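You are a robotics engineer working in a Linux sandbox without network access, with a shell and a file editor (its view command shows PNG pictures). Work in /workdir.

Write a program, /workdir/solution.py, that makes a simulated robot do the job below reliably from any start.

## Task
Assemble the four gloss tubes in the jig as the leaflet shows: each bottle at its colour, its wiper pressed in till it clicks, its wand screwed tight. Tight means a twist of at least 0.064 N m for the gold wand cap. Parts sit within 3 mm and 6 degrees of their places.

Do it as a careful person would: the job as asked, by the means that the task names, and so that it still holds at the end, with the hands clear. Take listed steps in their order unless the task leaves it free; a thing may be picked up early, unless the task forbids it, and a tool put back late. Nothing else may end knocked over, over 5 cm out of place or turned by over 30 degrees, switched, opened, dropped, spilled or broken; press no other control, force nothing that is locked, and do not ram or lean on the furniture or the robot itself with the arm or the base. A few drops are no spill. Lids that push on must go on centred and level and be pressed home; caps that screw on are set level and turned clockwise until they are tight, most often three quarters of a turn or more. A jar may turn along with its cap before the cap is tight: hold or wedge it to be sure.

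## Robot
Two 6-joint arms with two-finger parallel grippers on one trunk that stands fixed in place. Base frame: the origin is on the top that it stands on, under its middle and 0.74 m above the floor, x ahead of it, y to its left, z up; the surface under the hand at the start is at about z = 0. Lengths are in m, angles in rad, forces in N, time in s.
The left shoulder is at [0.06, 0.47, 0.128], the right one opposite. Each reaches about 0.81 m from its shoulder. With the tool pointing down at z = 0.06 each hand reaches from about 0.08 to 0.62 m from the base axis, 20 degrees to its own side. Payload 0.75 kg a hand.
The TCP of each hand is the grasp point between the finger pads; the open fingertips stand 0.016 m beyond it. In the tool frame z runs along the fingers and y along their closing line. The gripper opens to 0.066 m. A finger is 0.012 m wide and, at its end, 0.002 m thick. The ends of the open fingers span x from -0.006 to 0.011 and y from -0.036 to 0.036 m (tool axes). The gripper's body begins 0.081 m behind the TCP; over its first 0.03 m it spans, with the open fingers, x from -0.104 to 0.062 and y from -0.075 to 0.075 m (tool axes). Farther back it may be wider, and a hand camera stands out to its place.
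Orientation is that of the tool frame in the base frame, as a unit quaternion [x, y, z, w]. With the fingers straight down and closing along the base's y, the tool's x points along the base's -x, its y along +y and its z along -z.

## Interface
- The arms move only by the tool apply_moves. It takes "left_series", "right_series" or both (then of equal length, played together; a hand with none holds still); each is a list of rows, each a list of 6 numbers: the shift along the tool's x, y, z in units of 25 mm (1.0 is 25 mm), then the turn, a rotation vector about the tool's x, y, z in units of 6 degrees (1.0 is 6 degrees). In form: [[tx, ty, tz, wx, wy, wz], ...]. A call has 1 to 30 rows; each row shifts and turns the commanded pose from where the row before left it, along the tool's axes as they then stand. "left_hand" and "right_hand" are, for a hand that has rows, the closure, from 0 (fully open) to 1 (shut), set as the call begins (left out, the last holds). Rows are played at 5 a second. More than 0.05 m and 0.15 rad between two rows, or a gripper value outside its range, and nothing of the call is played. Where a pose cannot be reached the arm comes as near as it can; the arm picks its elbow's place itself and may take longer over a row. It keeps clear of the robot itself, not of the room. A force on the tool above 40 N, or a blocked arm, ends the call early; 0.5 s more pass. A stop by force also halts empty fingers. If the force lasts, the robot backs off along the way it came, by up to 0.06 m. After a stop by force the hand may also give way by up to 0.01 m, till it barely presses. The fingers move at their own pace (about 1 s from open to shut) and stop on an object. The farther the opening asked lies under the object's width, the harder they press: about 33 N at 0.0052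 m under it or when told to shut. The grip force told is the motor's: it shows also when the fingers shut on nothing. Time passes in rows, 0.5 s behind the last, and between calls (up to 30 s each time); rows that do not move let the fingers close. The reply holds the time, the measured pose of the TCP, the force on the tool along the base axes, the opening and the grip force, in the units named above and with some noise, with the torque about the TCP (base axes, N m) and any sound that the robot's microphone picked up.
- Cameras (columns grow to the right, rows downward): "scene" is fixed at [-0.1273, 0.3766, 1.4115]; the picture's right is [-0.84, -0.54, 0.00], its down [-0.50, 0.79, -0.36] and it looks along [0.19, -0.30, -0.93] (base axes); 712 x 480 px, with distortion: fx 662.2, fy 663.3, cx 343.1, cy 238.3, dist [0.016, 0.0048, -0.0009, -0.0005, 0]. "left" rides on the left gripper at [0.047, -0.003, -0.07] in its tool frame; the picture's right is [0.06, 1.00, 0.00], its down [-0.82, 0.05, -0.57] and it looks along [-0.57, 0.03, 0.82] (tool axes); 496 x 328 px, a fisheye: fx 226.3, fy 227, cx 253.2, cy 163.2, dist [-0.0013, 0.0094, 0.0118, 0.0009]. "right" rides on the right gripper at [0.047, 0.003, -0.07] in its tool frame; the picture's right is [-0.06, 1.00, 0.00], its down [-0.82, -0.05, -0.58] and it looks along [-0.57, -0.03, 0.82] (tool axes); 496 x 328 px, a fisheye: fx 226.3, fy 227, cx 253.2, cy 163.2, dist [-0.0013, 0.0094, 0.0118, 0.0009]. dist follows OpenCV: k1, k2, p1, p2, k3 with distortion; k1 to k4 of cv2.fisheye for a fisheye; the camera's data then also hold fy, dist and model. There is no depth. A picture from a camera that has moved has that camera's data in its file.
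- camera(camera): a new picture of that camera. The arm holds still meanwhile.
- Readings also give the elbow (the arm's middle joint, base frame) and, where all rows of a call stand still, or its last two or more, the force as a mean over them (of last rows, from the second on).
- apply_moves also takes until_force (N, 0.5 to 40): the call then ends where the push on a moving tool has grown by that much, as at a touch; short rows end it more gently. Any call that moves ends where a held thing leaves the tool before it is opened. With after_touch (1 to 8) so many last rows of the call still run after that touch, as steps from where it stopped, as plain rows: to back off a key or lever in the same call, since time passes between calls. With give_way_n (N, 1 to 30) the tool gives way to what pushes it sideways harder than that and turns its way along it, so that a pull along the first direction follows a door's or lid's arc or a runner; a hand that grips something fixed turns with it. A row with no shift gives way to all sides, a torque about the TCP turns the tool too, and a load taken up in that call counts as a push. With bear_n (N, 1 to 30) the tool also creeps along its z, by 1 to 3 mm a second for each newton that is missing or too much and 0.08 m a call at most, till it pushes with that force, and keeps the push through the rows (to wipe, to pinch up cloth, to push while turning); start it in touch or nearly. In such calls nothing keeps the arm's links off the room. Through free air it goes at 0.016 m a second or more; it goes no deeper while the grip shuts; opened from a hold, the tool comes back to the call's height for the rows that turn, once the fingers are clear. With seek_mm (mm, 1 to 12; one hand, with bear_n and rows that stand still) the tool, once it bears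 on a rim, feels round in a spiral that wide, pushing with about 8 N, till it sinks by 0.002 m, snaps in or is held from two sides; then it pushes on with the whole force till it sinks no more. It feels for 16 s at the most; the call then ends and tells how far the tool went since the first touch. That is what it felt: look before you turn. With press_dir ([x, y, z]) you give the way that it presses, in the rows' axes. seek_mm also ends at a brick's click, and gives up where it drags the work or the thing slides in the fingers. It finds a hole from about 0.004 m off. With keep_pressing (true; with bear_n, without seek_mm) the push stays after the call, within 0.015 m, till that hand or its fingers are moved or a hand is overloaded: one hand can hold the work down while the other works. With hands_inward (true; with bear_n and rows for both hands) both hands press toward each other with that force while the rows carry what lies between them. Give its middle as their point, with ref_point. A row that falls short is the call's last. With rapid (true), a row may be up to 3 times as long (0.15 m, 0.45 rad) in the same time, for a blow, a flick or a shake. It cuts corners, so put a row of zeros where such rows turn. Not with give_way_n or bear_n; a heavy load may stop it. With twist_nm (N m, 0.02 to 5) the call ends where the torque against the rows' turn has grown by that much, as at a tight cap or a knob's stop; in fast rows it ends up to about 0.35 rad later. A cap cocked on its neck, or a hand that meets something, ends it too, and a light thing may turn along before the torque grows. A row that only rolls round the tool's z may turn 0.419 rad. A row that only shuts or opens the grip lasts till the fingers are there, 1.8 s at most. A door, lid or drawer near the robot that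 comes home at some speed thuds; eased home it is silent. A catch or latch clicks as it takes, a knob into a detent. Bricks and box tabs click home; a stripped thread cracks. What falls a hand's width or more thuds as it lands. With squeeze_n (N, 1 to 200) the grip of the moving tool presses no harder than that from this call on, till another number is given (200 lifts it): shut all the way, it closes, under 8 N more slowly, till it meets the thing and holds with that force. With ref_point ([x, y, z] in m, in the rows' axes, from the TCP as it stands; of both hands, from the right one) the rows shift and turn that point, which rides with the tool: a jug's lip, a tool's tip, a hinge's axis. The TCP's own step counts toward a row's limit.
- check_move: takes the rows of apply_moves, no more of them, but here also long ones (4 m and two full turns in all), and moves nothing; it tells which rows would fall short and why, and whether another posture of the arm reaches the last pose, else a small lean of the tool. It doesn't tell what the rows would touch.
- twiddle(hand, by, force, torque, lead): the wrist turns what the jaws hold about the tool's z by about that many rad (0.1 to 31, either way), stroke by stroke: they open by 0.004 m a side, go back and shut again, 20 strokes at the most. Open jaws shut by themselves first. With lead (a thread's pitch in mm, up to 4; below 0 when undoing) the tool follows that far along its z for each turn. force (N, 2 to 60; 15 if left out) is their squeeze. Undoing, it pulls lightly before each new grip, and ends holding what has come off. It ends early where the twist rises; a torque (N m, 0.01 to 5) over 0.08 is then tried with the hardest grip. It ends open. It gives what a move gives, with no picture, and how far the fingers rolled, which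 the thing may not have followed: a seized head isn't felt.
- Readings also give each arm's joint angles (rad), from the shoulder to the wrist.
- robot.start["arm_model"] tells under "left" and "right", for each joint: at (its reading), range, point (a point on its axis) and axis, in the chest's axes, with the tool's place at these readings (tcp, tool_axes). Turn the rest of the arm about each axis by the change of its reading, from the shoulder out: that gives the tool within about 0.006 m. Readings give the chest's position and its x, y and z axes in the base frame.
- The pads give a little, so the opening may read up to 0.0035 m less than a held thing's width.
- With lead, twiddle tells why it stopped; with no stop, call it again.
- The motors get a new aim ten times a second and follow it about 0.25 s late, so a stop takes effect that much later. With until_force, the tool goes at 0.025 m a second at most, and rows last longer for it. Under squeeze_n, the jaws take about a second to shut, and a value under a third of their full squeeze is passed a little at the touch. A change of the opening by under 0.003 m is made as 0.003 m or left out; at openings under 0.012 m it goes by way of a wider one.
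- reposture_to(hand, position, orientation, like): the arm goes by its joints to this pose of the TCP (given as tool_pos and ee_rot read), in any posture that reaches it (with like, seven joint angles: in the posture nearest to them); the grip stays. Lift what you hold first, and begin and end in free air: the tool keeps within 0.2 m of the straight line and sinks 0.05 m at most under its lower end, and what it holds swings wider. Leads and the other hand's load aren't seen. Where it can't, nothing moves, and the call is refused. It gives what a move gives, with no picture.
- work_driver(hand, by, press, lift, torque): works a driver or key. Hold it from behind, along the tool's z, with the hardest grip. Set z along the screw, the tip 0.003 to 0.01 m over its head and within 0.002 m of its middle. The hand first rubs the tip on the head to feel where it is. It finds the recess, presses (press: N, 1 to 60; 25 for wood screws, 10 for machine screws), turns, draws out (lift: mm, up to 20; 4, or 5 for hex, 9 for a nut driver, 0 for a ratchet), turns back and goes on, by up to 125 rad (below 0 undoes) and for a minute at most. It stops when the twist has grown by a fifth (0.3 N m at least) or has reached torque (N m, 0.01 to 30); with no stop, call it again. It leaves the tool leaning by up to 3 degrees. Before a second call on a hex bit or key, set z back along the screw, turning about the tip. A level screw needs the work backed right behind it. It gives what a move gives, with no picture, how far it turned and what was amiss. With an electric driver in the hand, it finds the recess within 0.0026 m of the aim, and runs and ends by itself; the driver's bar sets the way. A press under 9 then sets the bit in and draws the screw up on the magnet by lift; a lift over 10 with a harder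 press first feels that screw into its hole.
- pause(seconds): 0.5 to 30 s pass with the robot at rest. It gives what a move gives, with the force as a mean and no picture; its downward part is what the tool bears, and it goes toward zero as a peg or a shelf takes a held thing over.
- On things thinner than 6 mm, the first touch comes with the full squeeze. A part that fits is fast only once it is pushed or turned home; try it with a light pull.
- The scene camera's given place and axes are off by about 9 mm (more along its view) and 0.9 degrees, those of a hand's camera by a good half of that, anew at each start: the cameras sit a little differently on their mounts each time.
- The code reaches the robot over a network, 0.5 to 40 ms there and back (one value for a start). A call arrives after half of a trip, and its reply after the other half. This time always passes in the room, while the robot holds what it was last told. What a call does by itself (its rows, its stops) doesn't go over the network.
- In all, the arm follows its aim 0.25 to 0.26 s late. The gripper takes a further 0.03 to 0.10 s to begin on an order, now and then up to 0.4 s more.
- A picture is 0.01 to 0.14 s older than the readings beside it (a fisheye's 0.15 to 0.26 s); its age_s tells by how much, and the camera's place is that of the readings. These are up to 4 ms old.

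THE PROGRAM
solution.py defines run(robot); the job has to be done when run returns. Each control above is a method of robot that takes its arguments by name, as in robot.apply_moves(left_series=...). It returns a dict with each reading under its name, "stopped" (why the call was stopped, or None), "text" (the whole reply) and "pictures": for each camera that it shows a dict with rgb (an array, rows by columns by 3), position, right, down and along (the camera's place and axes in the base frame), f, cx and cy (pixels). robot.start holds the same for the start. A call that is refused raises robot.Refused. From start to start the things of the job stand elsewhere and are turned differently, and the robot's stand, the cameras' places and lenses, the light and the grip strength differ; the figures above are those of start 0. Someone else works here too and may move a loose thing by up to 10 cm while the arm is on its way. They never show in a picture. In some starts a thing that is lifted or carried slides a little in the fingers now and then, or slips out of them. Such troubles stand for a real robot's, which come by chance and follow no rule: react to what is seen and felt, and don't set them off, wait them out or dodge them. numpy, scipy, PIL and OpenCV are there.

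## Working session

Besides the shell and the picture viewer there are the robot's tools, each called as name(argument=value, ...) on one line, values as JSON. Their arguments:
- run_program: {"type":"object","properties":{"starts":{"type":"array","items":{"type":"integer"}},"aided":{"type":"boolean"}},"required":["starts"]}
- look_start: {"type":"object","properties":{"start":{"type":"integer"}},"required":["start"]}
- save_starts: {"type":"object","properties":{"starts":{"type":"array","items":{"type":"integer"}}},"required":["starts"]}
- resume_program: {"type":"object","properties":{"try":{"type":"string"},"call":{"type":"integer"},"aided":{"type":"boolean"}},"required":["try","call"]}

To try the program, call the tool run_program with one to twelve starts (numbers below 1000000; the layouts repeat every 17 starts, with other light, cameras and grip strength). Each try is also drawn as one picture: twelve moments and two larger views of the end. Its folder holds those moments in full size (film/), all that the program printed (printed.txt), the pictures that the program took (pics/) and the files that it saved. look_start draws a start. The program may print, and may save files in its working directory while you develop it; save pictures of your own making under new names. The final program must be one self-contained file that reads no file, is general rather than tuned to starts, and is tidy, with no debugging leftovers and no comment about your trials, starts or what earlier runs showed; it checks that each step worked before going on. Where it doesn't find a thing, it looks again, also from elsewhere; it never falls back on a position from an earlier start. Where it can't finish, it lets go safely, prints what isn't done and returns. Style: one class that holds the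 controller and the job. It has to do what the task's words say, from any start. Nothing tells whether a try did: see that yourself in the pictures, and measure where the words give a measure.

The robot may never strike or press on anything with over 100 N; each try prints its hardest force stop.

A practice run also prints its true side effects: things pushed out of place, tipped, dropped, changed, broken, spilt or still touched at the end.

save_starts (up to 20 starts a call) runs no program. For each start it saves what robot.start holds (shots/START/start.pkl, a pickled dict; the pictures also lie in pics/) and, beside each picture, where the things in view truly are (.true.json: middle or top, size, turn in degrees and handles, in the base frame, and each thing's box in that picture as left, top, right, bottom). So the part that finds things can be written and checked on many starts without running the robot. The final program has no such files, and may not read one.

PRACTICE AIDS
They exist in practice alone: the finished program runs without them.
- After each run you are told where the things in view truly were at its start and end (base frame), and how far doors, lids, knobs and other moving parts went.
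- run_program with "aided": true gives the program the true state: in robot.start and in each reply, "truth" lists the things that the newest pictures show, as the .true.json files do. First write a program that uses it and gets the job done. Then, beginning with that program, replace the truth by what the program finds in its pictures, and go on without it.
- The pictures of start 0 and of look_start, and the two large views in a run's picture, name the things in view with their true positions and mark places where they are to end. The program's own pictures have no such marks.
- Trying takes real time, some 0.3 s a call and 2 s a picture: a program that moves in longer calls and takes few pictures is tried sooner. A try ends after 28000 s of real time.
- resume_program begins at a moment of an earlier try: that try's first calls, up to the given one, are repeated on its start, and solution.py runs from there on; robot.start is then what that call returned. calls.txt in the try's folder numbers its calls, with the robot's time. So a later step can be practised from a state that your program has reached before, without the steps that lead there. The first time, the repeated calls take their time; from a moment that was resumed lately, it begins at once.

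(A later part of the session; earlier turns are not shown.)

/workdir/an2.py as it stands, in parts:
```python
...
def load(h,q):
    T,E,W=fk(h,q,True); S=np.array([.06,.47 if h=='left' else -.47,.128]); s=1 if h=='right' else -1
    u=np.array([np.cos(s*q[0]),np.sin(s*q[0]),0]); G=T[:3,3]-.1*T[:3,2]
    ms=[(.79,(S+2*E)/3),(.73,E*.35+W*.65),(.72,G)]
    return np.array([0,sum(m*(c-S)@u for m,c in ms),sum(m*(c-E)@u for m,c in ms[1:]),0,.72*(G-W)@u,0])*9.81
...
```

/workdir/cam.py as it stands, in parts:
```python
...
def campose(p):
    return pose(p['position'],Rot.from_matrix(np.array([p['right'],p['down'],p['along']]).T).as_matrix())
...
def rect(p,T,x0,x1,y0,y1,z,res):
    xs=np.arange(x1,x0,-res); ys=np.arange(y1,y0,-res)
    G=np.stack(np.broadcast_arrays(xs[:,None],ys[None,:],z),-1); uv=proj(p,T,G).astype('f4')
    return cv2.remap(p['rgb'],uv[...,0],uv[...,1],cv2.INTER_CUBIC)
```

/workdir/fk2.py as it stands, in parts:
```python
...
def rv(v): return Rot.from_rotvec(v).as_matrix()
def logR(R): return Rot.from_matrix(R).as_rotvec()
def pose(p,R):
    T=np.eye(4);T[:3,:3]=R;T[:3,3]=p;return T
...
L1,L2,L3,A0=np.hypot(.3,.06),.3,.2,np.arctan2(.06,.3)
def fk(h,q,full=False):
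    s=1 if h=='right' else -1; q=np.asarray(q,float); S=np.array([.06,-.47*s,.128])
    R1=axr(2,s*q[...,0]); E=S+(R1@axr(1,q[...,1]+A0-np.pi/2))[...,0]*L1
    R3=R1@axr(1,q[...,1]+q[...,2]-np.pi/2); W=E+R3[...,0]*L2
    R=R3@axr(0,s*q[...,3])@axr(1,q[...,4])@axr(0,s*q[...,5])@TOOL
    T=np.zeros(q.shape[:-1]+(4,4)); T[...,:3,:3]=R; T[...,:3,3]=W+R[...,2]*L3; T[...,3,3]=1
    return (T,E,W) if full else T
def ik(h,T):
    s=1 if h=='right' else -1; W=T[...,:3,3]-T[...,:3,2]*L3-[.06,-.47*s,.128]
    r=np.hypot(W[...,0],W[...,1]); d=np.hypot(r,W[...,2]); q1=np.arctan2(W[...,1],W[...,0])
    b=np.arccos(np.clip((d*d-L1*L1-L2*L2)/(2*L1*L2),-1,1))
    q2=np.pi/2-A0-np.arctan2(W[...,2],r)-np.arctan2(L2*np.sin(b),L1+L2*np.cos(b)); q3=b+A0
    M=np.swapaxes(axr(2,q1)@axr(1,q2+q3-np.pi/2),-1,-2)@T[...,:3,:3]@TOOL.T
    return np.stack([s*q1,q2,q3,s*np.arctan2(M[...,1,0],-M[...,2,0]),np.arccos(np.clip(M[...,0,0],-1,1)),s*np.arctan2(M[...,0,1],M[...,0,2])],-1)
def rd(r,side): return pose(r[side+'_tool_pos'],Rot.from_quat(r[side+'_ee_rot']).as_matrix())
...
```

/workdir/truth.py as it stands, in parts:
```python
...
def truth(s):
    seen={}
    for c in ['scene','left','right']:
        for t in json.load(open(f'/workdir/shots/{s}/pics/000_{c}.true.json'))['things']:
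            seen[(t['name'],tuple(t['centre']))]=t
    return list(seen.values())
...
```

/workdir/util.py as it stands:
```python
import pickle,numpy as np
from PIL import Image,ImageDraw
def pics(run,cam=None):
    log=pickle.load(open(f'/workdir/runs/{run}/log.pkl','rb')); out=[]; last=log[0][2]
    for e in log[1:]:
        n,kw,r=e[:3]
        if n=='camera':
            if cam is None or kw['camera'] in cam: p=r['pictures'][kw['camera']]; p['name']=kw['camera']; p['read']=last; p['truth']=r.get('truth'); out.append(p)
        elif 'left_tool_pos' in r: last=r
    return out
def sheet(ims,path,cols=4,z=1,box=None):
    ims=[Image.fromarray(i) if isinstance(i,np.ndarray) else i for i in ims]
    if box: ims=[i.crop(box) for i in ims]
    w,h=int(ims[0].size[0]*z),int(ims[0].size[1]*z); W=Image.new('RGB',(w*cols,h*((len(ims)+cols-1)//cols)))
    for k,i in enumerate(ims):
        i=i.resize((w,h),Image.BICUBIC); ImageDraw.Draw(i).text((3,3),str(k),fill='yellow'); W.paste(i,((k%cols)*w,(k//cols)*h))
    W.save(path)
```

```bash
cd /workdir; cat > an4.py <<'E'
import pickle,numpy as np
from cam import *
from scipy.optimize import least_squares
np.set_printoptions(precision=2,suppress=True,linewidth=220)
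out=pickle.load(open('calib.pkl','rb')); g,CF=pickle.load(open('finger.pkl','rb'))
M0={'left':pose([.0475,-.0029,-.0703],rv([-.48971,-.46059,1.45974])),'right':pose([.0475,.0029,-.0703],rv([-.46884,-.4975,1.57463]))}
cam=lambda h,v: pose(M0[h][:3,3]+v[:3],rv(v[3:])@M0[h][:3,:3])
for s in(3,7):
  for h in('left','right'):
    D=[o for o in out if o[0]==s and o[1]==h and o[4]>80]; cf=CF[(s,h)]*np.r_[[1e-3]*3,[np.pi/180]*3]
    for mode in('joints','tool','pic','mean'):
      Q=[{'joints':d[6],'tool':ik(h,d[7]),'pic':ik(h,d[5]@np.linalg.inv(M0[h])),'mean':(ik(h,d[5]@np.linalg.inv(M0[h]))+d[6])/2}[mode] for d in D]
      def res(x,raw=False):
        r=[]
        for d,q in zip(D,Q):
            Tt=fk(h,q+x[:6])@cam(h,x[6:12]); v=np.r_[Tt[:3,3]-d[2][:3,3],logR(Tt[:3,:3]@d[2][:3,:3].T)]
            if raw: pt=np.linalg.inv(M0[h])@[0,0,0.04,1]; r.append(np.r_[((Tt-d[2])@pt)[:3]*1e3,np.degrees(v[3:])])
            else: r.append(np.linalg.cholesky(d[3]).T@v/3)
        if raw: return np.array(r)
        return np.r_[np.concatenate(r),x[:6]/.06,(x[6:]-cf)/np.r_[[.0004]*3,[.004]*3]]
      so=least_squares(res,np.r_[np.zeros(6),cf],loss='soft_l1',x_scale=.01); x=so.x; R=res(x,True)
      print(s,h,len(D),mode,'cost %.0f'%so.cost,'med',np.median(np.abs(R),0))
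      if mode=='joints': print('    ',x.round(5).tolist(),cf*1e3)
E
python an4.py
```

```text
3 left 26 joints cost 28 med [0.58 0.67 0.51 0.29 0.3  0.1 ]
     [-0.00423, -0.00594, 0.00714, 0.02704, -0.01385, -0.06188, 0.00421, 0.00117, -0.00349, -0.00819, -0.01062, -0.00506] [  4.05   1.    -3.19 -11.17  -6.98  -4.38]
3 left 26 tool cost 17 med [0.62 0.64 0.76 0.27 0.34 0.08]
3 left 26 pic cost 16 med [0.49 0.64 0.67 0.26 0.28 0.08]
3 left 26 mean cost 20 med [0.55 0.63 0.6  0.28 0.3  0.09]
3 right 22 joints cost 24 med [1.21 0.73 1.81 0.25 0.49 0.08]
     [0.02026, 0.00429, -0.00757, -0.04923, -0.0001, -0.07233, 0.00556, -0.00223, -0.00572, -0.00017, -0.00159, 0.00224] [ 5.81 -2.26 -5.95  2.22 -0.07  2.63]
3 right 22 tool cost 20 med [0.87 0.68 1.79 0.24 0.46 0.07]
3 right 22 pic cost 18 med [0.84 0.72 1.73 0.28 0.51 0.06]
3 right 22 mean cost 19 med [1.1  0.76 1.72 0.25 0.52 0.06]
7 left 25 joints cost 66 med [0.75 0.94 0.84 0.41 0.27 0.15]
     [-0.03147, -0.01539, 0.0133, 0.09725, -0.00927, -0.04365, 0.0034, 0.002, -0.00352, -0.00428, 0.00527, -0.00062] [ 3.18  2.03 -3.33 -3.94  7.63 -0.93]
7 left 25 tool cost 53 med [0.8  1.08 0.83 0.41 0.33 0.15]
7 left 25 pic cost 52 med [0.88 0.94 0.62 0.32 0.33 0.13]
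7 left 25 mean cost 58 med [0.87 0.97 0.86 0.37 0.3  0.16]
7 right 12 joints cost 22 med [0.68 0.69 1.2  0.28 0.31 0.28]
     [0.00461, -0.01417, 0.02376, 0.02304, -0.04372, 0.05227, -0.00042, 0.00156, -0.00176, 0.00555, -0.01015, 0.00655] [-0.55  1.94 -1.66  4.11 -0.55  4.9 ]
7 right 12 tool cost 23 med [0.76 0.56 1.05 0.25 0.19 0.25]
7 right 12 pic cost 26 med [0.6  0.67 1.23 0.3  0.21 0.27]
7 right 12 mean cost 23 med [0.66 0.58 1.18 0.28 0.26 0.28]
```

```bash
cd /workdir; cat > t1.py <<'E'
from util import *
from cam import *
import cv2
P=pics('004_start3',('left','right'))
print({k:v for k,v in P[0].items() if k not in('rgb','read','truth')})
ims=[rect(p,campose(p),.28,.46,-.45,-.25,.011,.0005) for p in P[9:13]]
sheet(ims,'viz/a.png',4)
sheet([p['rgb'] for p in P[:13]]+[p['rgb'] for p in P[13:16]],'viz/b.png',4,z=.9)
E
python t1.py
```

```text
{'position': array([ 0.1231, -0.209 ,  0.1275]), 'right': array([-0.8336,  0.5524, -0.0029]), 'down': array([0.446 , 0.6762, 0.5864]), 'along': array([ 0.3259,  0.4875, -0.81  ]), 'f': 226.3, 'cx': 253.2, 'cy': 163.2, 'fy': 227.0, 'dist': array([-0.0013,  0.0094,  0.0118,  0.0009]), 'model': 'fisheye', 'age_s': 0.243, 'name': 'right'}
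```

View /workdir/viz/a.png

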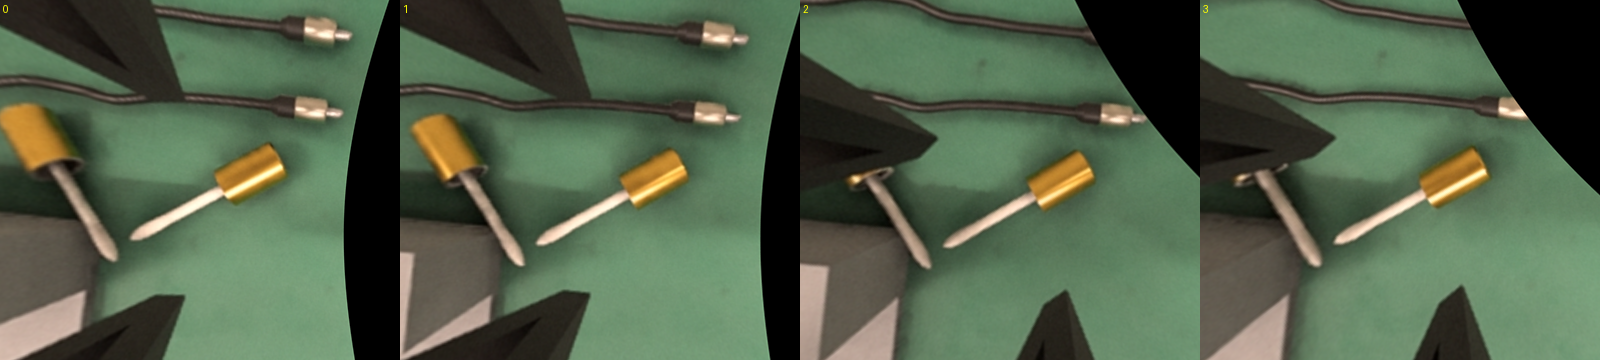

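View /workdir/viz/b.png

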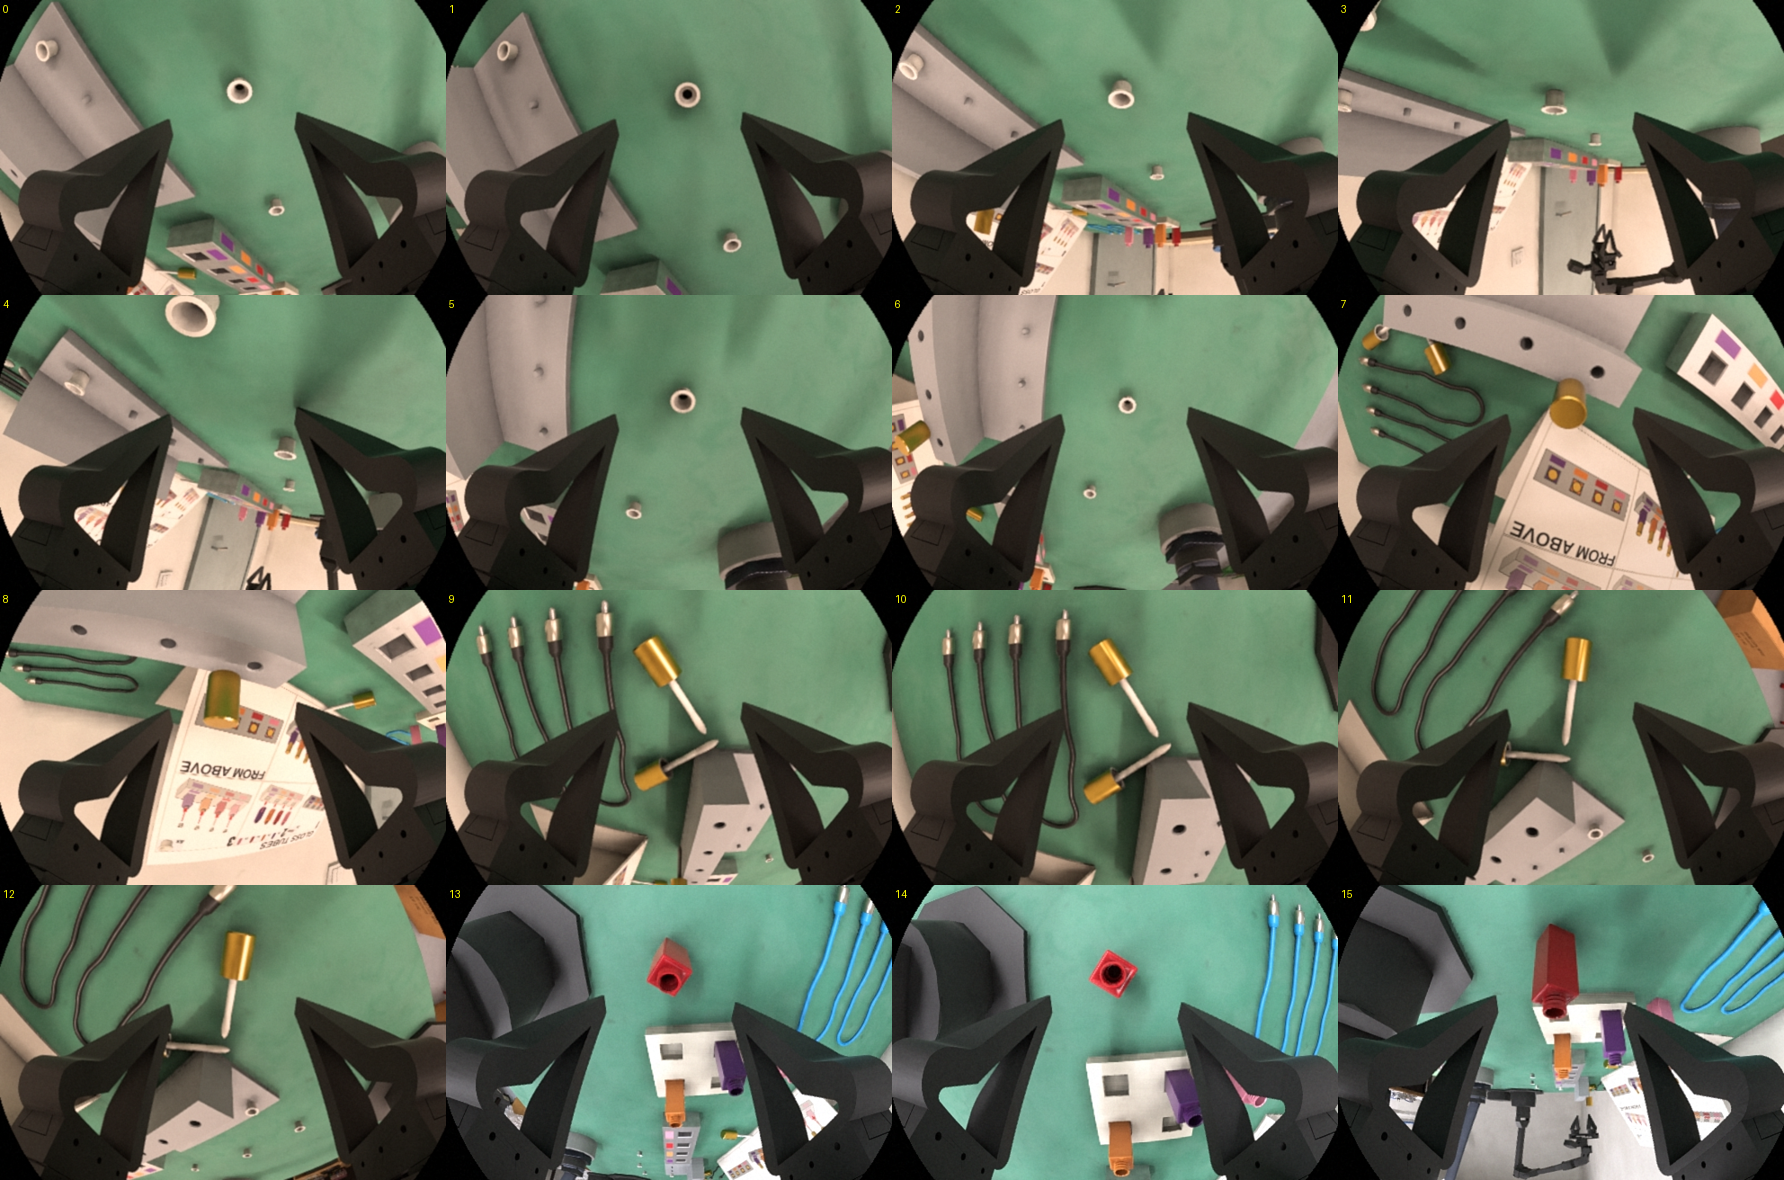

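```bash
cd /workdir; cat > ctl.py <<'E'
import pickle, itertools
DOWN=np.diag([-1.,1,-1]); inv=np.linalg.inv
def Rz(a): return rv([0,0,a])
def tool(p,yaw=0,tilt=0,side=0):
    return pose(p,Rz(np.radians(yaw))@DOWN@rv([0,np.radians(tilt),0])@rv([np.radians(side),0,0]))
def up(T,dz): return pose(T[:3,3]+[0,0,dz],T[:3,:3])
def line(A,B,step=.01,ang=.1):
    w=logR(A[:3,:3].T@B[:3,:3]); d=B[:3,3]-A[:3,3]
    n=int(max(1,np.ceil(np.linalg.norm(d)/step),np.ceil(np.linalg.norm(w)/ang)))
    return np.array([pose(A[:3,3]+d*(i+1)/n,A[:3,:3]@rv(w*(i+1)/n)) for i in range(n)])
def load(h,q):
    T,E,W=fk(h,q,True); S=np.array([.06,.47 if h=='left' else -.47]); r=lambda P:np.linalg.norm(P[...,:2]-S,axis=-1)
    return 9.81*(.78*np.sin(q[...,1]+A0)*L1+.47*r(W)+.72*r(T[...,:3,3]-.1*T[...,:3,2]))
CAL={3:{'left':[-0.00423,-0.00594,0.00714,0.02704,-0.01385,-0.06188],'right':[0.02026,0.00429,-0.00757,-0.04923,-0.0001,-0.07233]}}
MASKS=np.array(list(itertools.product((0,1),repeat=6)),bool)
np.set_printoptions(precision=1,suppress=True,linewidth=200)
class X:
    def __init__(s,robot,cal=3):
        s.r=robot; st=robot.start; s.log=[('start',{},st,None)]; s.last=st; s.off={h:np.array(v) for h,v in CAL[cal].items()}
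        s.C={}; s.dir={}; s.bias={}; s.wid={}
        for h in('left','right'):
            q=s.q(h); T=rd(st,h)
            if T[2,2]<-.9995 and st['t']==0: q[1]-=q[1]+q[2]+q[4]-np.pi; T=pose(fk(h,q)[:3,3],DOWN)
            s.C[h]=T; s.dir[h]=np.zeros(6); s.bias[h]=np.zeros(6); s.wid[h]=np.array([2.5,0,5,2.5,2.5,3])*1e-3
    def q(s,h): return ik(h,rd(s.last,h))
    def T(s,h): return fk(h,s.q(h)+s.off[h])
    def call(s,name,**kw):
        r=getattr(s.r,name)(**kw)
        if 'left_tool_pos' in r:
            s.last=r; extra=[l for l in r['text'].split('\n') if not l.startswith(('t:','left_','right_','chest')) and 'allow a turn' not in l]
            if r.get('stopped') or extra: print('  #',len(s.log),name,r['stopped'],extra)
            if r.get('stopped') or 'out of reach' in r['text'] or name=='twiddle':
                for h in s.C:
                    if h+'_series' in kw or kw.get('hand')==h: s.C[h]=rd(r,h); s.dir[h][:]=0
        s.log.append((name,kw,r,{h:s.C[h].copy() for h in s.C}))
        return r
    def rows(s,h,Ts):
        out=[]
        for T in Ts:
            D=inv(s.C[h])@T; out.append([float(v) for v in np.r_[D[:3,3]/.025,logR(D[:3,:3])/np.radians(6)]]); s.C[h]=T.copy()
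        return out
    def send(s,h,Qc,grip=None,hold=0,**kw):
        Ts=[];a=ik(h,s.C[h])
        for b in Qc:
            for n in range(1,199):
                P=fk(h,a+(b-a)*np.linspace(0,1,n+1)[:,None]); D=inv(P[:-1])@P[1:]
                if np.linalg.norm(D[:,:3,3],axis=1).max()<.042 and np.linalg.norm(logR(D[:,:3,:3]),axis=1).max()<.145: break
            Ts+=list(P[1:]); a=b
        Ts+=[Ts[-1]]*hold
        if grip is not None: kw[h+'_hand']=grip
        for i in range(0,len(Ts),30):
            r=s.call('apply_moves',**{h+'_series':s.rows(h,Ts[i:i+30])},**kw)
            if r.get('stopped') or 'out of reach' in r['text']: break
        return r
    def lag(s,h,q,d):
        g=load(h,q); b=s.bias[h].copy(); w=s.wid[h].copy(); b[1]+=.002-.0012*g; w[1]+=.009+.0014*g
        return b+w*d
    def follow(s,h,Q,learn=True,**kw):
        Qc=[];a=s.q(h);d=s.dir[h];q0=a.copy()
        for b in Q:
            m=np.abs(b-a)>.001; d[m]=np.sign(b-a)[m]; a=np.where(m,b,a); Qc.append(b+s.lag(h,b,d))
        r=s.send(h,Qc,**kw)
        if learn and not r['stopped']:
            e=np.clip(Q[-1]-s.q(h),-.01,.01)*(np.abs(Q[-1]-q0)>.002); s.bias[h]+=.3*e; s.wid[h]+=.12*e*d
        return r
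    def goj(s,h,*Gs,**kw):
        Q=[ik(h,G)-s.off[h] for G in Gs]; a=Q[-2] if len(Q)>1 else s.q(h); b=Q[-1]; m=np.abs(b-a).max()
        if m>.06: Q=Q[:-1]+[b+(a-b)*.05/m,b+(a-b)*.012/m,b]
        return s.follow(h,Q,**kw)
    def go(s,h,G,step=.012,**kw):
        return s.follow(h,ik(h,line(s.T(h),G,step))-s.off[h],**kw)
    def err(s,h,G,pt=(0,0,0)):
        T=s.T(h); pt=np.r_[pt,1]; return np.r_[((G-T)@pt)[:3],logR(G[:3,:3]@T[:3,:3].T)]
    def refine(s,h,G,pt=(0,0,0),tol=(.0004,.0004,.0007,.015,.015,.015),n=5,v=False):
        tol=np.array(tol); stuck=np.zeros(6)
        for it in range(n):
            q=s.q(h); T=s.T(h); e=s.err(h,G,pt)
            if v: print('    ref',e*1e3)
            if np.abs(e/tol).max()<1: break
            P=fk(h,q+s.off[h]+np.eye(6)*1e-4); J=np.c_[((P-T)@np.r_[pt,1])[:,:3],logR(P[:,:3,:3]@T[:3,:3].T)].T/1e-4/tol[:,None]
            best=None
            for m in MASKS[1:]:
                d=np.zeros(6); d[m]=np.linalg.solve(J[:,m].T@J[:,m]+np.eye(m.sum())*400,J[:,m].T@(e/tol))
                sd=np.where(np.sign(d)==s.dir[h],.001,.002)*[.7,1.5,1.5,1,1,1]
                c=np.sum((J@d-e/tol)**2)+np.sum((J*sd)[:,m]**2)
                if best is None or c<best[0]: best=(c,d,m)
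            c,d,m=best; qc=ik(h,s.C[h]); sg=np.sign(d); same=(sg==s.dir[h])&m; rev=m&~same
            qc[same]+=d[same]; s.dir[h][m]=sg[m]; qc[rev]=(q+d+s.lag(h,q,s.dir[h]))[rev]
            s.send(h,[qc]); 
            if v: print('      want',d*1e3,'got',(s.q(h)-q)*1e3,rev*1)
        return s.err(h,G,pt)*1e3
    def grip(s,h,w,n=1,**kw):
        r=s.call('apply_moves',**{h+'_series':[[0.]*6]*n,h+'_hand':float(np.clip(1-w/.066,0,1))},**kw); return r[h+'_grip_width'],r[h+'_gripper_force']
    def pic(s,c):
        r=s.call('camera',camera=c); s.truth=r.get('truth'); return r['pictures'][c]
    def tell(s,key,near):
        L=s.truth if isinstance(s.truth,list) else s.truth['things']
        L=[t for t in L if key in t['name'] and np.linalg.norm(np.array(t['centre'][:2])-near[:2])<.05]
        for t in L: print('   T',t['name'],np.array(t['centre'])*1e3,t['yaw'],t['tilt'],t['foot_top_z'])
        return L[0] if L else None
    def F(s,h): return np.array(s.last[h+'_ft_force'])
    def save(s): pickle.dump(s.log,open('log.pkl','wb'))
def run(robot):
    x=X(robot)
    try: job(x)
    finally: x.save()
E
cat > p1.py <<'E'
def bottle(x,p,yaw,P,v=False):
    h='left'; H=pose([-.0035,0,0],np.eye(3))
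    G=tool([p[0],p[1],p[2]+.064],yaw)@H
    x.goj(h,up(G,.09),grip=.3); x.go(h,up(G,.035)); print('hover',x.refine(h,up(G,.035),v=v)); x.pic(h)
    x.go(h,G); print('down',x.err(h,G)*1e3,x.refine(h,G,v=v)); print('grip',x.grip(h,0)); x.go(h,up(G,.08),step=.02); x.pic(h); x.tell('bottle',np.array(p))
    G=tool([P[0],P[1],.008+.064],-90)@H
    x.goj(h,up(G,.09)); x.go(h,up(G,.03)); print('hover',x.refine(h,up(G,.03),pt=(0,0,.064),v=v)); x.pic(h); x.tell('bottle',np.array(P))
    for dz in(.022,.012,.002,-.003):
        x.go(h,up(G,dz),step=.005,learn=False); print(dz,x.err(h,up(G,dz),(0,0,.064))*1e3,x.F(h))
    x.pic(h); x.tell('bottle',np.array(P)); print(x.grip(h,.04)); x.go(h,up(G,.08),step=.02); x.pic(h); x.tell('bottle',np.array(P))
def job(x):
    x.goj('right',tool([.2,-.2,.2],60))
    bottle(x,[.256,.291,.006],-85,[.276,.044],True)
    bottle(x,[.314,.360,.006],-85,[.276,-.014])
    x.goj('left',tool([.25,.28,.2],-40))
    h='right'; H=pose([-.0035,0,0],np.eye(3))
    for w,P in(([.164,-.044],[.276,-.014]),([.146,-.172],[.276,.044])):
        G=tool([w[0],w[1],.0085+.016],70)@H
        x.goj(h,up(G,.12),grip=.5); x.go(h,up(G,.015),step=.02); print('hover',x.refine(h,up(G,.015),pt=(0,0,.016))); x.pic(h); x.tell('wiper',np.array(w))
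        x.go(h,G); print('down',x.refine(h,G,pt=(0,0,.016))); x.pic(h); print('grip',x.grip(h,0,squeeze_n=15)); x.pic(h); x.go(h,up(G,.12),step=.02); x.pic(h); x.tell('wiper',np.array(w))
        G=tool([P[0],P[1],.081+.0085+.016],70)@H
        x.goj(h,up(G,.03)); x.go(h,up(G,.004)); print('hover',x.refine(h,up(G,.004),pt=(0,0,.016))); x.pic(h); t=x.tell('wiper',np.array(P)); b=x.tell('bottle',np.array(P))
        G[:2,3]+=np.array(b['centre'][:2])-t['centre'][:2]; print('hover',x.refine(h,up(G,.004),pt=(0,0,.016))); x.pic(h); x.tell('wiper',np.array(P))
        for dz in(0,-.003,-.006,-.009):
            x.go(h,up(G,dz),step=.005,learn=False); print(dz,x.err(h,up(G,dz),(0,0,.016))*1e3,x.F(h),x.last[h+'_grip_width']); x.pic(h); x.tell('wiper',np.array(P))
        print(x.grip(h,.03)); x.go(h,up(G,.02)); x.pic(h); x.tell('wiper',np.array(P))
        print(x.grip(h,.010)); print('hover',x.refine(h,up(G,.006),pt=(0,0,.016))); x.pic(h)
        for dz in(0,-.005,-.010,-.015,-.02,-.026,-.032):
            r=x.go(h,up(G,-.0085+dz),step=.05,learn=False); print(dz,x.err(h,up(G,-.0085),(0,0,.016))*1e3,x.F(h),x.last[h+'_grip_width'])
            if 'click' in r['text'] or r['stopped']: break
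        x.go(h,up(G,.03)); x.pic(h); x.tell('wiper',np.array(P)); x.go(h,up(G,.06),step=.03)
E
cat > mk.sh <<'E'
#!/bin/bash
cat fk2.py ctl.py "$@" > solution.py
E
./mk.sh p1.py; python -c "import solution"
```

```text
(no output)
```

run_program(starts=[3], aided=true)

```text
start 3: the program ran to its end; ended at 148 s after 181 calls; force stops 1, the hardest at 43 N; side effects: none; picture: runs/007_start3/film.png
truly, at the start (base frame, m): capping jig middle [0.268, 0.073, 0.017], turned -90.0 degrees; pink gloss bottle middle [0.383, 0.367, 0.037], turned -17.0 degrees; red gloss bottle middle [0.248, 0.468, 0.037], turned -122.0 degrees; orange gloss bottle middle [0.256, 0.291, 0.043], turned -85.0 degrees; purple gloss bottle middle [0.314, 0.36, 0.043], turned -85.0 degrees; neck wiper middle [0.164, -0.044, 0.006], turned -7.0 degrees; gold wand cap middle [0.404, 0.089, 0.012], turned 136.0 degrees; neck wiper middle [0.146, -0.172, 0.006], turned 100.0 degrees; gold wand cap middle [0.363, -0.292, 0.012], turned 128.0 degrees; neck wiper middle [0.152, -0.281, 0.006], turned -119.0 degrees; gold wand cap middle [0.366, -0.36, 0.011], turned 35.0 degrees; neck wiper middle [0.253, -0.276, 0.014], turned -90.0 degrees; gold wand cap middle [0.349, -0.131, 0.056], turned -136.0 degrees; wand rack middle [0.288, -0.198, 0.034], turned -90.0 degrees; gloss tube leaflet middle [0.534, 0.049, 0.133], turned -102.0 degrees; black air hose middle [0.443, -0.295, 0.004]
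truly, at the end (base frame, m): capping jig middle [0.268, 0.073, 0.017], turned -90.0 degrees; pink gloss bottle middle [0.383, 0.367, 0.037], turned -17.0 degrees; red gloss bottle middle [0.248, 0.468, 0.037], turned -122.0 degrees; orange gloss bottle middle [0.276, 0.044, 0.047], turned -90.0 degrees; purple gloss bottle middle [0.276, -0.014, 0.047], turned -90.0 degrees; neck wiper middle [0.276, -0.014, 0.078], turned -4.0 degrees; gold wand cap middle [0.404, 0.089, 0.012], turned 136.0 degrees; neck wiper middle [0.276, 0.044, 0.078], turned 91.0 degrees; gold wand cap middle [0.363, -0.292, 0.012], turned 128.0 degrees; neck wiper middle [0.152, -0.281, 0.006], turned -119.0 degrees; gold wand cap middle [0.366, -0.36, 0.011], turned 35.0 degrees; neck wiper middle [0.253, -0.276, 0.014], turned -90.0 degrees; gold wand cap middle [0.349, -0.131, 0.056], turned -136.0 degrees; bottle board middle [0.284, 0.326, 0.008], turned -86.0 degrees; gloss tube leaflet middle [0.534, 0.049, 0.133], turned -102.0 degrees; wand rack middle [0.288, -0.198, 0.034], turned -90.0 degrees
 so far: 1, the hardest at 43 N']
0 [ 1.1 -1.4  1.4 -1.5 -3.2  0.5] [ -4.3 -10.2   4.1] 0.0139
   T neck wiper [275.  47.  89.] 96.0 5 [0.082, 0.096]
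  # 156 apply_moves None ['stops so far: 1, the hardest at 43 N']
-0.003 [ 0.4 -0.5 -0.6 -3.6  0.1 -1.8] [ 5.2 12.3  2.4] 0.0139
   T neck wiper [275.  46.  89.] 95.0 9 [0.081, 0.097]
  # 158 apply_moves None ['stops so far: 1, the hardest at 43 N']
-0.006 [  0.   -0.9  -3.1 -12.6   6.3   3.5] [ 3.   6.6 16.6] 0.0139
   T neck wiper [275.  46.  88.] 95.0 11 [0.08, 0.096]
  # 160 apply_moves None ['stops so far: 1, the hardest at 43 N']
-0.009 [-0.5 -1.4 -6.  -9.9  5.7  3.9] [ -6.  -12.5   2.6] 0.0139
   T neck wiper [276.  47.  88.] 95.0 11 [0.08, 0.097]
  # 162 apply_moves None ['stops so far: 1, the hardest at 43 N']
(0.0298, 0.0)
  # 163 apply_moves None ['stops so far: 1, the hardest at 43 N']
   T neck wiper [276.  44.  80.] 91.0 0 [0.073, 0.086]
  # 165 apply_moves None ['stops so far: 1, the hardest at 43 N']
(0.0091, 0.1)
  # 166 apply_moves None ['stops so far: 1, the hardest at 43 N']
  # 167 apply_moves None ['stops so far: 1, the hardest at 43 N']
  # 168 apply_moves None ['stops so far: 1, the hardest at 43 N']
  # 169 apply_moves None ['stops so far: 1, the hardest at 43 N']
  # 170 apply_moves None ['stops so far: 1, the hardest at 43 N']
hover [  0.2   0.3   2.2  34.4 -18.3  -0.4]
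  # 172 apply_moves None ['stops so far: 1, the hardest at 43 N']
0 [-0.5 -0.3 -6.1 -3.7  0.1  2.7] [ 5.8 11.2  2.9] 0.0091
  # 173 apply_moves None ['stops so far: 1, the hardest at 43 N']
-0.005 [ -0.6  -0.8  -6.  -10.3   2.9   1.1] [ 5.  10.5  6.2] 0.0091
  # 174 apply_moves None ['heard: snap', 'stops so far: 1, the hardest at 43 N']
-0.01 [ -0.5  -1.1  -4.7 -14.7   9.6  -4. ] [-0.1 -1.4 18.1] 0.0091
  # 175 apply_moves None ['stops so far: 1, the hardest at 43 N']
-0.015 [ -0.6  -1.1  -4.7 -32.4  14.7  -2.8] [ 0.6  1.6 23.1] 0.0091
  # 176 apply_moves None ['stops so far: 1, the hardest at 43 N']
-0.02 [ -0.6  -1.2  -4.7 -33.   11.9   1.7] [-0.7 -1.5 25.8] 0.0091
  # 177 apply_moves None ['stops so far: 1, the hardest at 43 N']
-0.026 [ -0.8  -1.6  -4.7 -44.   14.1   1. ] [-1.2 -1.9 32.1] 0.0091
  # 178 apply_moves None ['stops so far: 1, the hardest at 43 N']
-0.032 [ -1.   -2.   -4.6 -47.4  19.2   0.7] [-1.8 -5.5 37. ] 0.0091
  # 179 apply_moves None ['stops so far: 1, the hardest at 43 N']
   T neck wiper [276.  44.  78.] 91.0 0 [0.072, 0.085]
  # 181 apply_moves None ['stops so far: 1, the hardest at 43 N']
```

```bash
cd /workdir; grep -v "None \['stops so far" runs/007_start3/printed.txt | cut -c1-220
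```

```text
    ref [ 0.3 -0.5  0.7 -9.  -6.   1.9]
      want [ 0.   0.   0.   0.  -2.9  0. ] got [-1.2  1.4  1.1 -0.2 -4.6 -1. ] [0 0 0 0 0 0]
    ref [-0.3 -0.4  1.4 -7.7 -4.4  1.8]
      want [ 0.  -5.3  0.   2.5  0.   0. ] got [ 0.1 -0.5  0.3  6.5 -2.1 -2.6] [0 1 0 1 0 0]
    ref [ 0.3  0.7  1.4 -1.9 -6.7  1.8]
      want [-2.7 -4.8  0.   0.   0.   0. ] got [ 0.1 -6.2  1.4 -2.5 -3.   4. ] [0 0 0 0 0 0]
    ref [-0.2  0.6  0.1  1.8  0.6 -1. ]
      want [-1.2  0.   0.   0.   2.8 -2. ] got [-1.5 -3.6  1.8 -2.2  1.9 -0.6] [0 0 0 0 1 0]
    ref [-0.1 -0.6 -0.4  0.3  1.9 -1. ]
      want [ 0.   0.   0.   2.6  0.  -1.9] got [-2.8  0.  -0.1  4.4  1.8 -7.5] [0 0 0 0 0 0]
hover [ 0.2 -0.8 -0.4  2.1 -2.1  1.9]
    ref [-0.1 -0.6  1.  -1.8 -4.  -1.3]
      want [ 2.  -3.9  0.   0.   0.   0. ] got [ 0.5 -1.   1.5 -2.5 -2.4 -0.9] [0 1 0 0 0 0]
    ref [-0.3 -0.8  1.1 -2.  -1.2  1.5]
      want [ 3.1 -4.2  0.   0.   0.   4.2] got [ 3.1 -7.3  1.4 -0.3 -2.   3.2] [0 0 0 0 0 0]
    ref [ 0.  -0.1 -0.5  3.2  4.8  1.5]
down [-0.1 -0.6  1.  -1.8 -4.  -1.3] [ 0.  -0.1 -0.5  3.2  4.8  1.5]
grip (0.0234, 23.3)
   T orange gloss bottle [254. 293. 118.] -85.0 0 [0.081, 0.154]
   T bottle board [284. 326.   8.] -86.0 0 [0.0, 0.016]
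    ref [-1.2 -0.2  2.1 -7.1 -0.5 -1.9]
      want [ 2.4 -4.4  0.   0.   2.9  0. ] got [ 0.7  0.2  0.5 -0.5  3.8  0.7] [0 1 0 0 1 0]
    ref [ -0.5  -1.2   2.3 -11.3  -2.1  -1.8]
      want [ 2.  -5.3  0.   0.   0.   0. ] got [ 2.5  0.2  0.2 -1.2  2.3 -0.1] [0 0 0 0 0 0]
    ref [  0.6  -1.4   2.5 -14.2  -2.2   1. ]
      want [ 0.  -5.2  0.   0.  -3.9  0.9] got [ 3.  -2.1  1.4 -0.7 -1.1  1.8] [0 0 0 0 1 0]
    ref [  1.7  -0.8   1.9 -12.9  -0.8   2.4]
      want [ 0.  -3.9  0.  -4.6 -4.3  3.1] got [ 0.6 -9.9  5.2 -1.2 -9.8  2.3] [0 0 0 0 0 0]
    ref [ 1.   0.8 -1.4 -0.4  6.6  1. ]
      want [ 0.   0.   4.6 -4.6 -4.7  1.9] got [ 0.1 -1.1  5.9 -0.  -4.8  0.3] [0 0 0 0 0 0]
hover [ 1.3  0.3 -0.2 -0.4  6.6  0.9]
   T orange gloss bottle [275.  45.  73.] -90.0 1 [0.036, 0.109]
0.022 [ 0.1  1.2 -1.   7.   0.1  0.2] [-1.6 -3.   2.7]
0.012 [-0.1  1.   0.1  6.8  0.3 -3.4] [ 0.  -3.5  3.8]
0.002 [-0.2  1.1 -2.2  3.9  0.3 -3.9] [-2.1  0.7  9. ]
-0.003 [-0.4  1.3 -7.   5.3  1.7 -3.9] [-1.3 -2.3 17.3]
   T orange gloss bottle [276.  44.  46.] -90.0 0 [0.01, 0.083]
(0.0403, 0.0)
   T orange gloss bottle [276.  44.  47.] -90.0 0 [0.01, 0.083]
hover [-0.1  0.  -0.6  0.8 16.4  1.8]
down [ 2.1 -0.2 -2.2  0.5  3.   3.2] [ 0.7 -0.1  1.2  5.9  3.7  1.4]
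grip (0.0234, 23.6)
   T purple gloss bottle [315. 361. 121.] -86.0 0 [0.084, 0.157]
   T bottle board [284. 326.   8.] -86.0 0 [0.0, 0.016]
hover [  0.5   0.1   1.4   8.3 -14.2  -1.1]
   T purple gloss bottle [276. -14.  74.] -90.0 0 [0.037, 0.11]
0.022 [-0.2 -0.1 -1.1 -0.9  2.4  0. ] [-0.6 -0.4  2.5]
0.012 [ 0.1 -0.3 -0.8 -3.8  2.3  2.1] [ 0.5 -2.5  2.3]
0.002 [ 0.2 -0.2  0.3 -6.5 -0.5  2.9] [-0.6 -0.4  8.9]
-0.003 [ 0.1  0.2 -4.7  3.4 -1.5 -0.3] [ 2.6 -8.   3.8]
   T purple gloss bottle [276. -14.  47.] -90.0 0 [0.01, 0.083]
(0.0403, 0.0)
   T purple gloss bottle [276. -14.  47.] -90.0 0 [0.01, 0.083]
hover [ -0.5  -1.3  -2.1 -11.5   9.3   0.6]
   T neck wiper [164. -44.   6.] -7.0 0 [0.0, 0.013]
down [-0.5  0.1 -1.  -1.3 -6.5 -0.9]
grip (0.0144, 14.3)
   T neck wiper [165. -45. 122.] -7.0 1 [0.116, 0.128]
hover [-1.2 -0.7  3.  -0.6 -2.7  2.3]
   T neck wiper [276. -15.  87.] -6.0 6 [0.08, 0.095]
   T purple gloss bottle [276. -14.  47.] -90.0 0 [0.01, 0.083]
hover [  1.3   1.7   1.2  -8.2 -12.8  -0.7]
   T neck wiper [274. -16.  89.] -5.0 6 [0.082, 0.096]
0 [-0.9 -0.4  0.8 -3.4 -2.2 -0.9] [-2.6 -6.3 -1.5] 0.0143
   T neck wiper [276. -14.  86.] -6.0 6 [0.078, 0.093]
-0.003 [-0.5 -0.7  0.8  1.9  3.9  1.6] [0.6 1.6 2.4] 0.0143
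   T neck wiper [276. -14.  82.] -6.0 6 [0.075, 0.089]
-0.006 [-0.6  0.1 -0.4 -5.7  1.   1. ] [4.5 7.8 1.9] 0.0143
   T neck wiper [276. -14.  81.] -5.0 3 [0.074, 0.087]
-0.009 [ -1.   -1.3  -2.8 -10.3   7.7   0.7] [ 1.3  1.3 10.3] 0.0144
   T neck wiper [276. -13.  80.] -5.0 3 [0.073, 0.087]
(0.0306, 0.1)
   T neck wiper [276. -14.  80.] -4.0 0 [0.073, 0.086]
(0.0095, 0.0)
hover [  0.4  -0.6   1.9 -10.4  -9.4  -3.1]
0 [ -0.8  -2.9  -5.4 -11.4   2.3   4.2] [ 0.9  0.9 13.4] 0.0095
  # 118 apply_moves None ['heard: snap']
-0.005 [ -1.2  -3.   -4.5 -14.2  10.    1. ] [ 1.8  2.  17.6] 0.0095
-0.01 [ -1.3  -3.3  -4.5 -23.6  13.3   0.5] [ 0.8  0.  21.7] 0.0095
-0.015 [ -1.3  -3.8  -4.7 -29.2  14.3   2. ] [-0.1 -1.3 24. ] 0.0095
-0.02 [ -1.4  -4.1  -4.7 -35.8  17.1  -0.1] [-0.7 -1.4 30.9] 0.0095
-0.026 [ -1.6  -4.3  -4.7 -44.7  23.1  -0.6] [-2.  -3.9 35.8] 0.0095
  # 123 apply_moves stopped in row 1 (right hand): the force on the tool passed its limit at 43 N (the readings are from after the stop); the commanded pose is now the measured one ['stops so far: 1, the hardest at 43 N'
-0.032 [ -1.1  -3.8  -5.3 -50.9  21.4   3.6] [-2.1 -3.4  3.7] 0.0095
   T neck wiper [276. -14.  78.] -4.0 0 [0.072, 0.085]
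hover [-0.6  0.6 -0.8 -0.9  3.9  0.5]
   T neck wiper [ 146. -172.    6.] 100.0 0 [0.0, 0.013]
down [ 0.1 -0.1  1.2 -4.7 -0.2 -0.1]
grip (0.0143, 12.8)
   T neck wiper [ 145. -172.  131.] 98.0 1 [0.125, 0.138]
hover [-0.   0.3 -0.5  2.4  8.9 -1.6]
   T neck wiper [276.  44.  94.] 98.0 0 [0.088, 0.1]
   T orange gloss bottle [276.  44.  47.] -90.0 0 [0.01, 0.083]
hover [-0.   0.3 -0.5  2.4  8.9 -1.6]
   T neck wiper [276.  44.  94.] 98.0 0 [0.088, 0.1]
0 [ 1.1 -1.4  1.4 -1.5 -3.2  0.5] [ -4.3 -10.2   4.1] 0.0139
   T neck wiper [275.  47.  89.] 96.0 5 [0.082, 0.096]
-0.003 [ 0.4 -0.5 -0.6 -3.6  0.1 -1.8] [ 5.2 12.3  2.4] 0.0139
   T neck wiper [275.  46.  89.] 95.0 9 [0.081, 0.097]
-0.006 [  0.   -0.9  -3.1 -12.6   6.3   3.5] [ 3.   6.6 16.6] 0.0139
   T neck wiper [275.  46.  88.] 95.0 11 [0.08, 0.096]
-0.009 [-0.5 -1.4 -6.  -9.9  5.7  3.9] [ -6.  -12.5   2.6] 0.0139
   T neck wiper [276.  47.  88.] 95.0 11 [0.08, 0.097]
(0.0298, 0.0)
   T neck wiper [276.  44.  80.] 91.0 0 [0.073, 0.086]
(0.0091, 0.1)
hover [  0.2   0.3   2.2  34.4 -18.3  -0.4]
0 [-0.5 -0.3 -6.1 -3.7  0.1  2.7] [ 5.8 11.2  2.9] 0.0091
-0.005 [ -0.6  -0.8  -6.  -10.3   2.9   1.1] [ 5.  10.5  6.2] 0.0091
  # 174 apply_moves None ['heard: snap', 'stops so far: 1, the hardest at 43 N']
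-0.01 [ -0.5  -1.1  -4.7 -14.7   9.6  -4. ] [-0.1 -1.4 18.1] 0.0091
-0.015 [ -0.6  -1.1  -4.7 -32.4  14.7  -2.8] [ 0.6  1.6 23.1] 0.0091
-0.02 [ -0.6  -1.2  -4.7 -33.   11.9   1.7] [-0.7 -1.5 25.8] 0.0091
-0.026 [ -0.8  -1.6  -4.7 -44.   14.1   1. ] [-1.2 -1.9 32.1] 0.0091
-0.032 [ -1.   -2.   -4.6 -47.4  19.2   0.7] [-1.8 -5.5 37. ] 0.0091
   T neck wiper [276.  44.  78.] 91.0 0 [0.072, 0.085]
```

```bash
cd /workdir; sed -i "s/and 'allow a turn' not in l\]/and 'allow a turn' not in l and 'stops so far' not in l]/" ctl.py
cat > p2.py <<'E'
Z=np.array([0,0,1.])
def az(a): return np.array([np.cos(np.radians(a)),np.sin(np.radians(a)),0])
def hold(c,d,u,al):
    al=np.radians(al); z=np.cos(al)*d+np.sin(al)*u; xx=-np.sin(al)*d+np.cos(al)*u
    return pose(c,np.c_[xx,np.cross(z,xx),z])@pose([-.0035,0,-.010],np.eye(3))
def back(T,d): return T@pose([0,0,-d],np.eye(3))
def job(x):
    h='right'; d=az(125); w=np.array([.366,-.36,.011]); c=w-d*.028; al=62
    G=hold(c,d,-Z,al); P=np.array([.276,-.014,.085]); E=hold(P+Z*.012,-Z,az(25),al)
    print(ik(h,G),ik(h,E))
    x.goj(h,tool([.3,-.2,.2],70),up(G,.14),grip=.35); x.go(h,back(G,.03),step=.02); print(x.refine(h,back(G,.03))); x.pic(h); x.tell('wand',w)
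    x.go(h,G); print(x.refine(h,G)); print(x.grip(h,0,squeeze_n=200)); x.pic(h); x.go(h,up(G,.15),step=.02); x.pic(h); x.tell('wand',w)
    x.goj(h,pose([.3,-.2,.24],G[:3,:3]),up(E,.11)); x.go(h,up(E,.068)); pt=(inv(E)@np.r_[P-Z*.06,1])[:3]; print(x.refine(h,up(E,.068),pt=pt)); x.pic(h); x.pic('scene'); x.pic(h); t=x.tell('wand',P)
    for dz in(.055,.045,.035,.025,.015,.008,.004,0,-.004):
        x.go(h,up(E,dz),step=.005,learn=False); print(dz,x.err(h,up(E,dz))*1e3,x.F(h)); x.pic(h); x.tell('wand',P)
        if dz==.035: print('call',len(x.log))
    print(x.grip(h,.05)); x.pic(h); x.tell('wand',P); x.go(h,back(E,.04)); x.pic(h); x.tell('wand',P)
    G=tool(P+Z*.026,70)@pose([-.0035,0,0],np.eye(3))
    x.go(h,up(back(E,.04),.06),step=.03); x.goj(h,up(G,.06)); x.go(h,up(G,.04)); x.pic(h); x.go(h,G); print(x.refine(h,G)); x.pic(h); print('call',len(x.log))
    for k in range(3):
        r=x.call('twiddle',hand=h,by=7,force=15,torque=.075,lead=2.5); print(r['text'][-400:]); print(x.err(h,G)*1e3); x.pic(h); x.tell('wand',P); x.tell('bottle',P)
    x.go(h,up(G,.06)); x.pic(h); x.tell('wand',P)
E
./mk.sh p2.py; python - <<'E'
from solution import *
h='right'; d=az(125); w=np.array([.366,-.36,.011]); c=w-d*.028; al=62
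G=hold(c,d,-Z,al); P=np.array([.276,-.014,.085]); E=hold(P+Z*.012,-Z,az(25),al)
np.set_printoptions(precision=2)
for T in (tool([.3,-.2,.2],70),up(G,.14),G,pose([.3,-.2,.24],G[:3,:3]),up(E,.11),E): print(ik(h,T))
for a in (0,25,45,90,110): print(a,ik(h,hold(P+Z*.012,-Z,az(a),al)))
E
tail -3 runs/007_start3/calls.txt | cut -c1-200
```

```text
[ 0.84  0.01  1.65  0.    1.48 -0.38]
[ 0.02  0.1   1.75  0.4   1.58 -2.21]
[ 0.02  0.32  1.97  0.44  1.18 -2.39]
[ 0.58 -0.03  1.64  0.49  1.55 -1.62]
[ 1.45  0.14  1.82 -1.24  0.91 -1.44]
[ 1.45  0.34  1.96 -1.52  0.85 -1.01]
0 [ 1.51  0.54  1.61 -1.18  1.26 -1.07]
25 [ 1.45  0.34  1.96 -1.52  0.85 -1.01]
45 [ 1.32  0.22  2.15 -2.02  0.52 -0.79]
90 [0.89 0.25 2.1  1.84 0.61 0.89]
110 [0.79 0.38 1.89 1.42 0.94 1.03]
179 147.6 s apply_moves
180 147.6 s camera
181 148.4 s apply_moves
```

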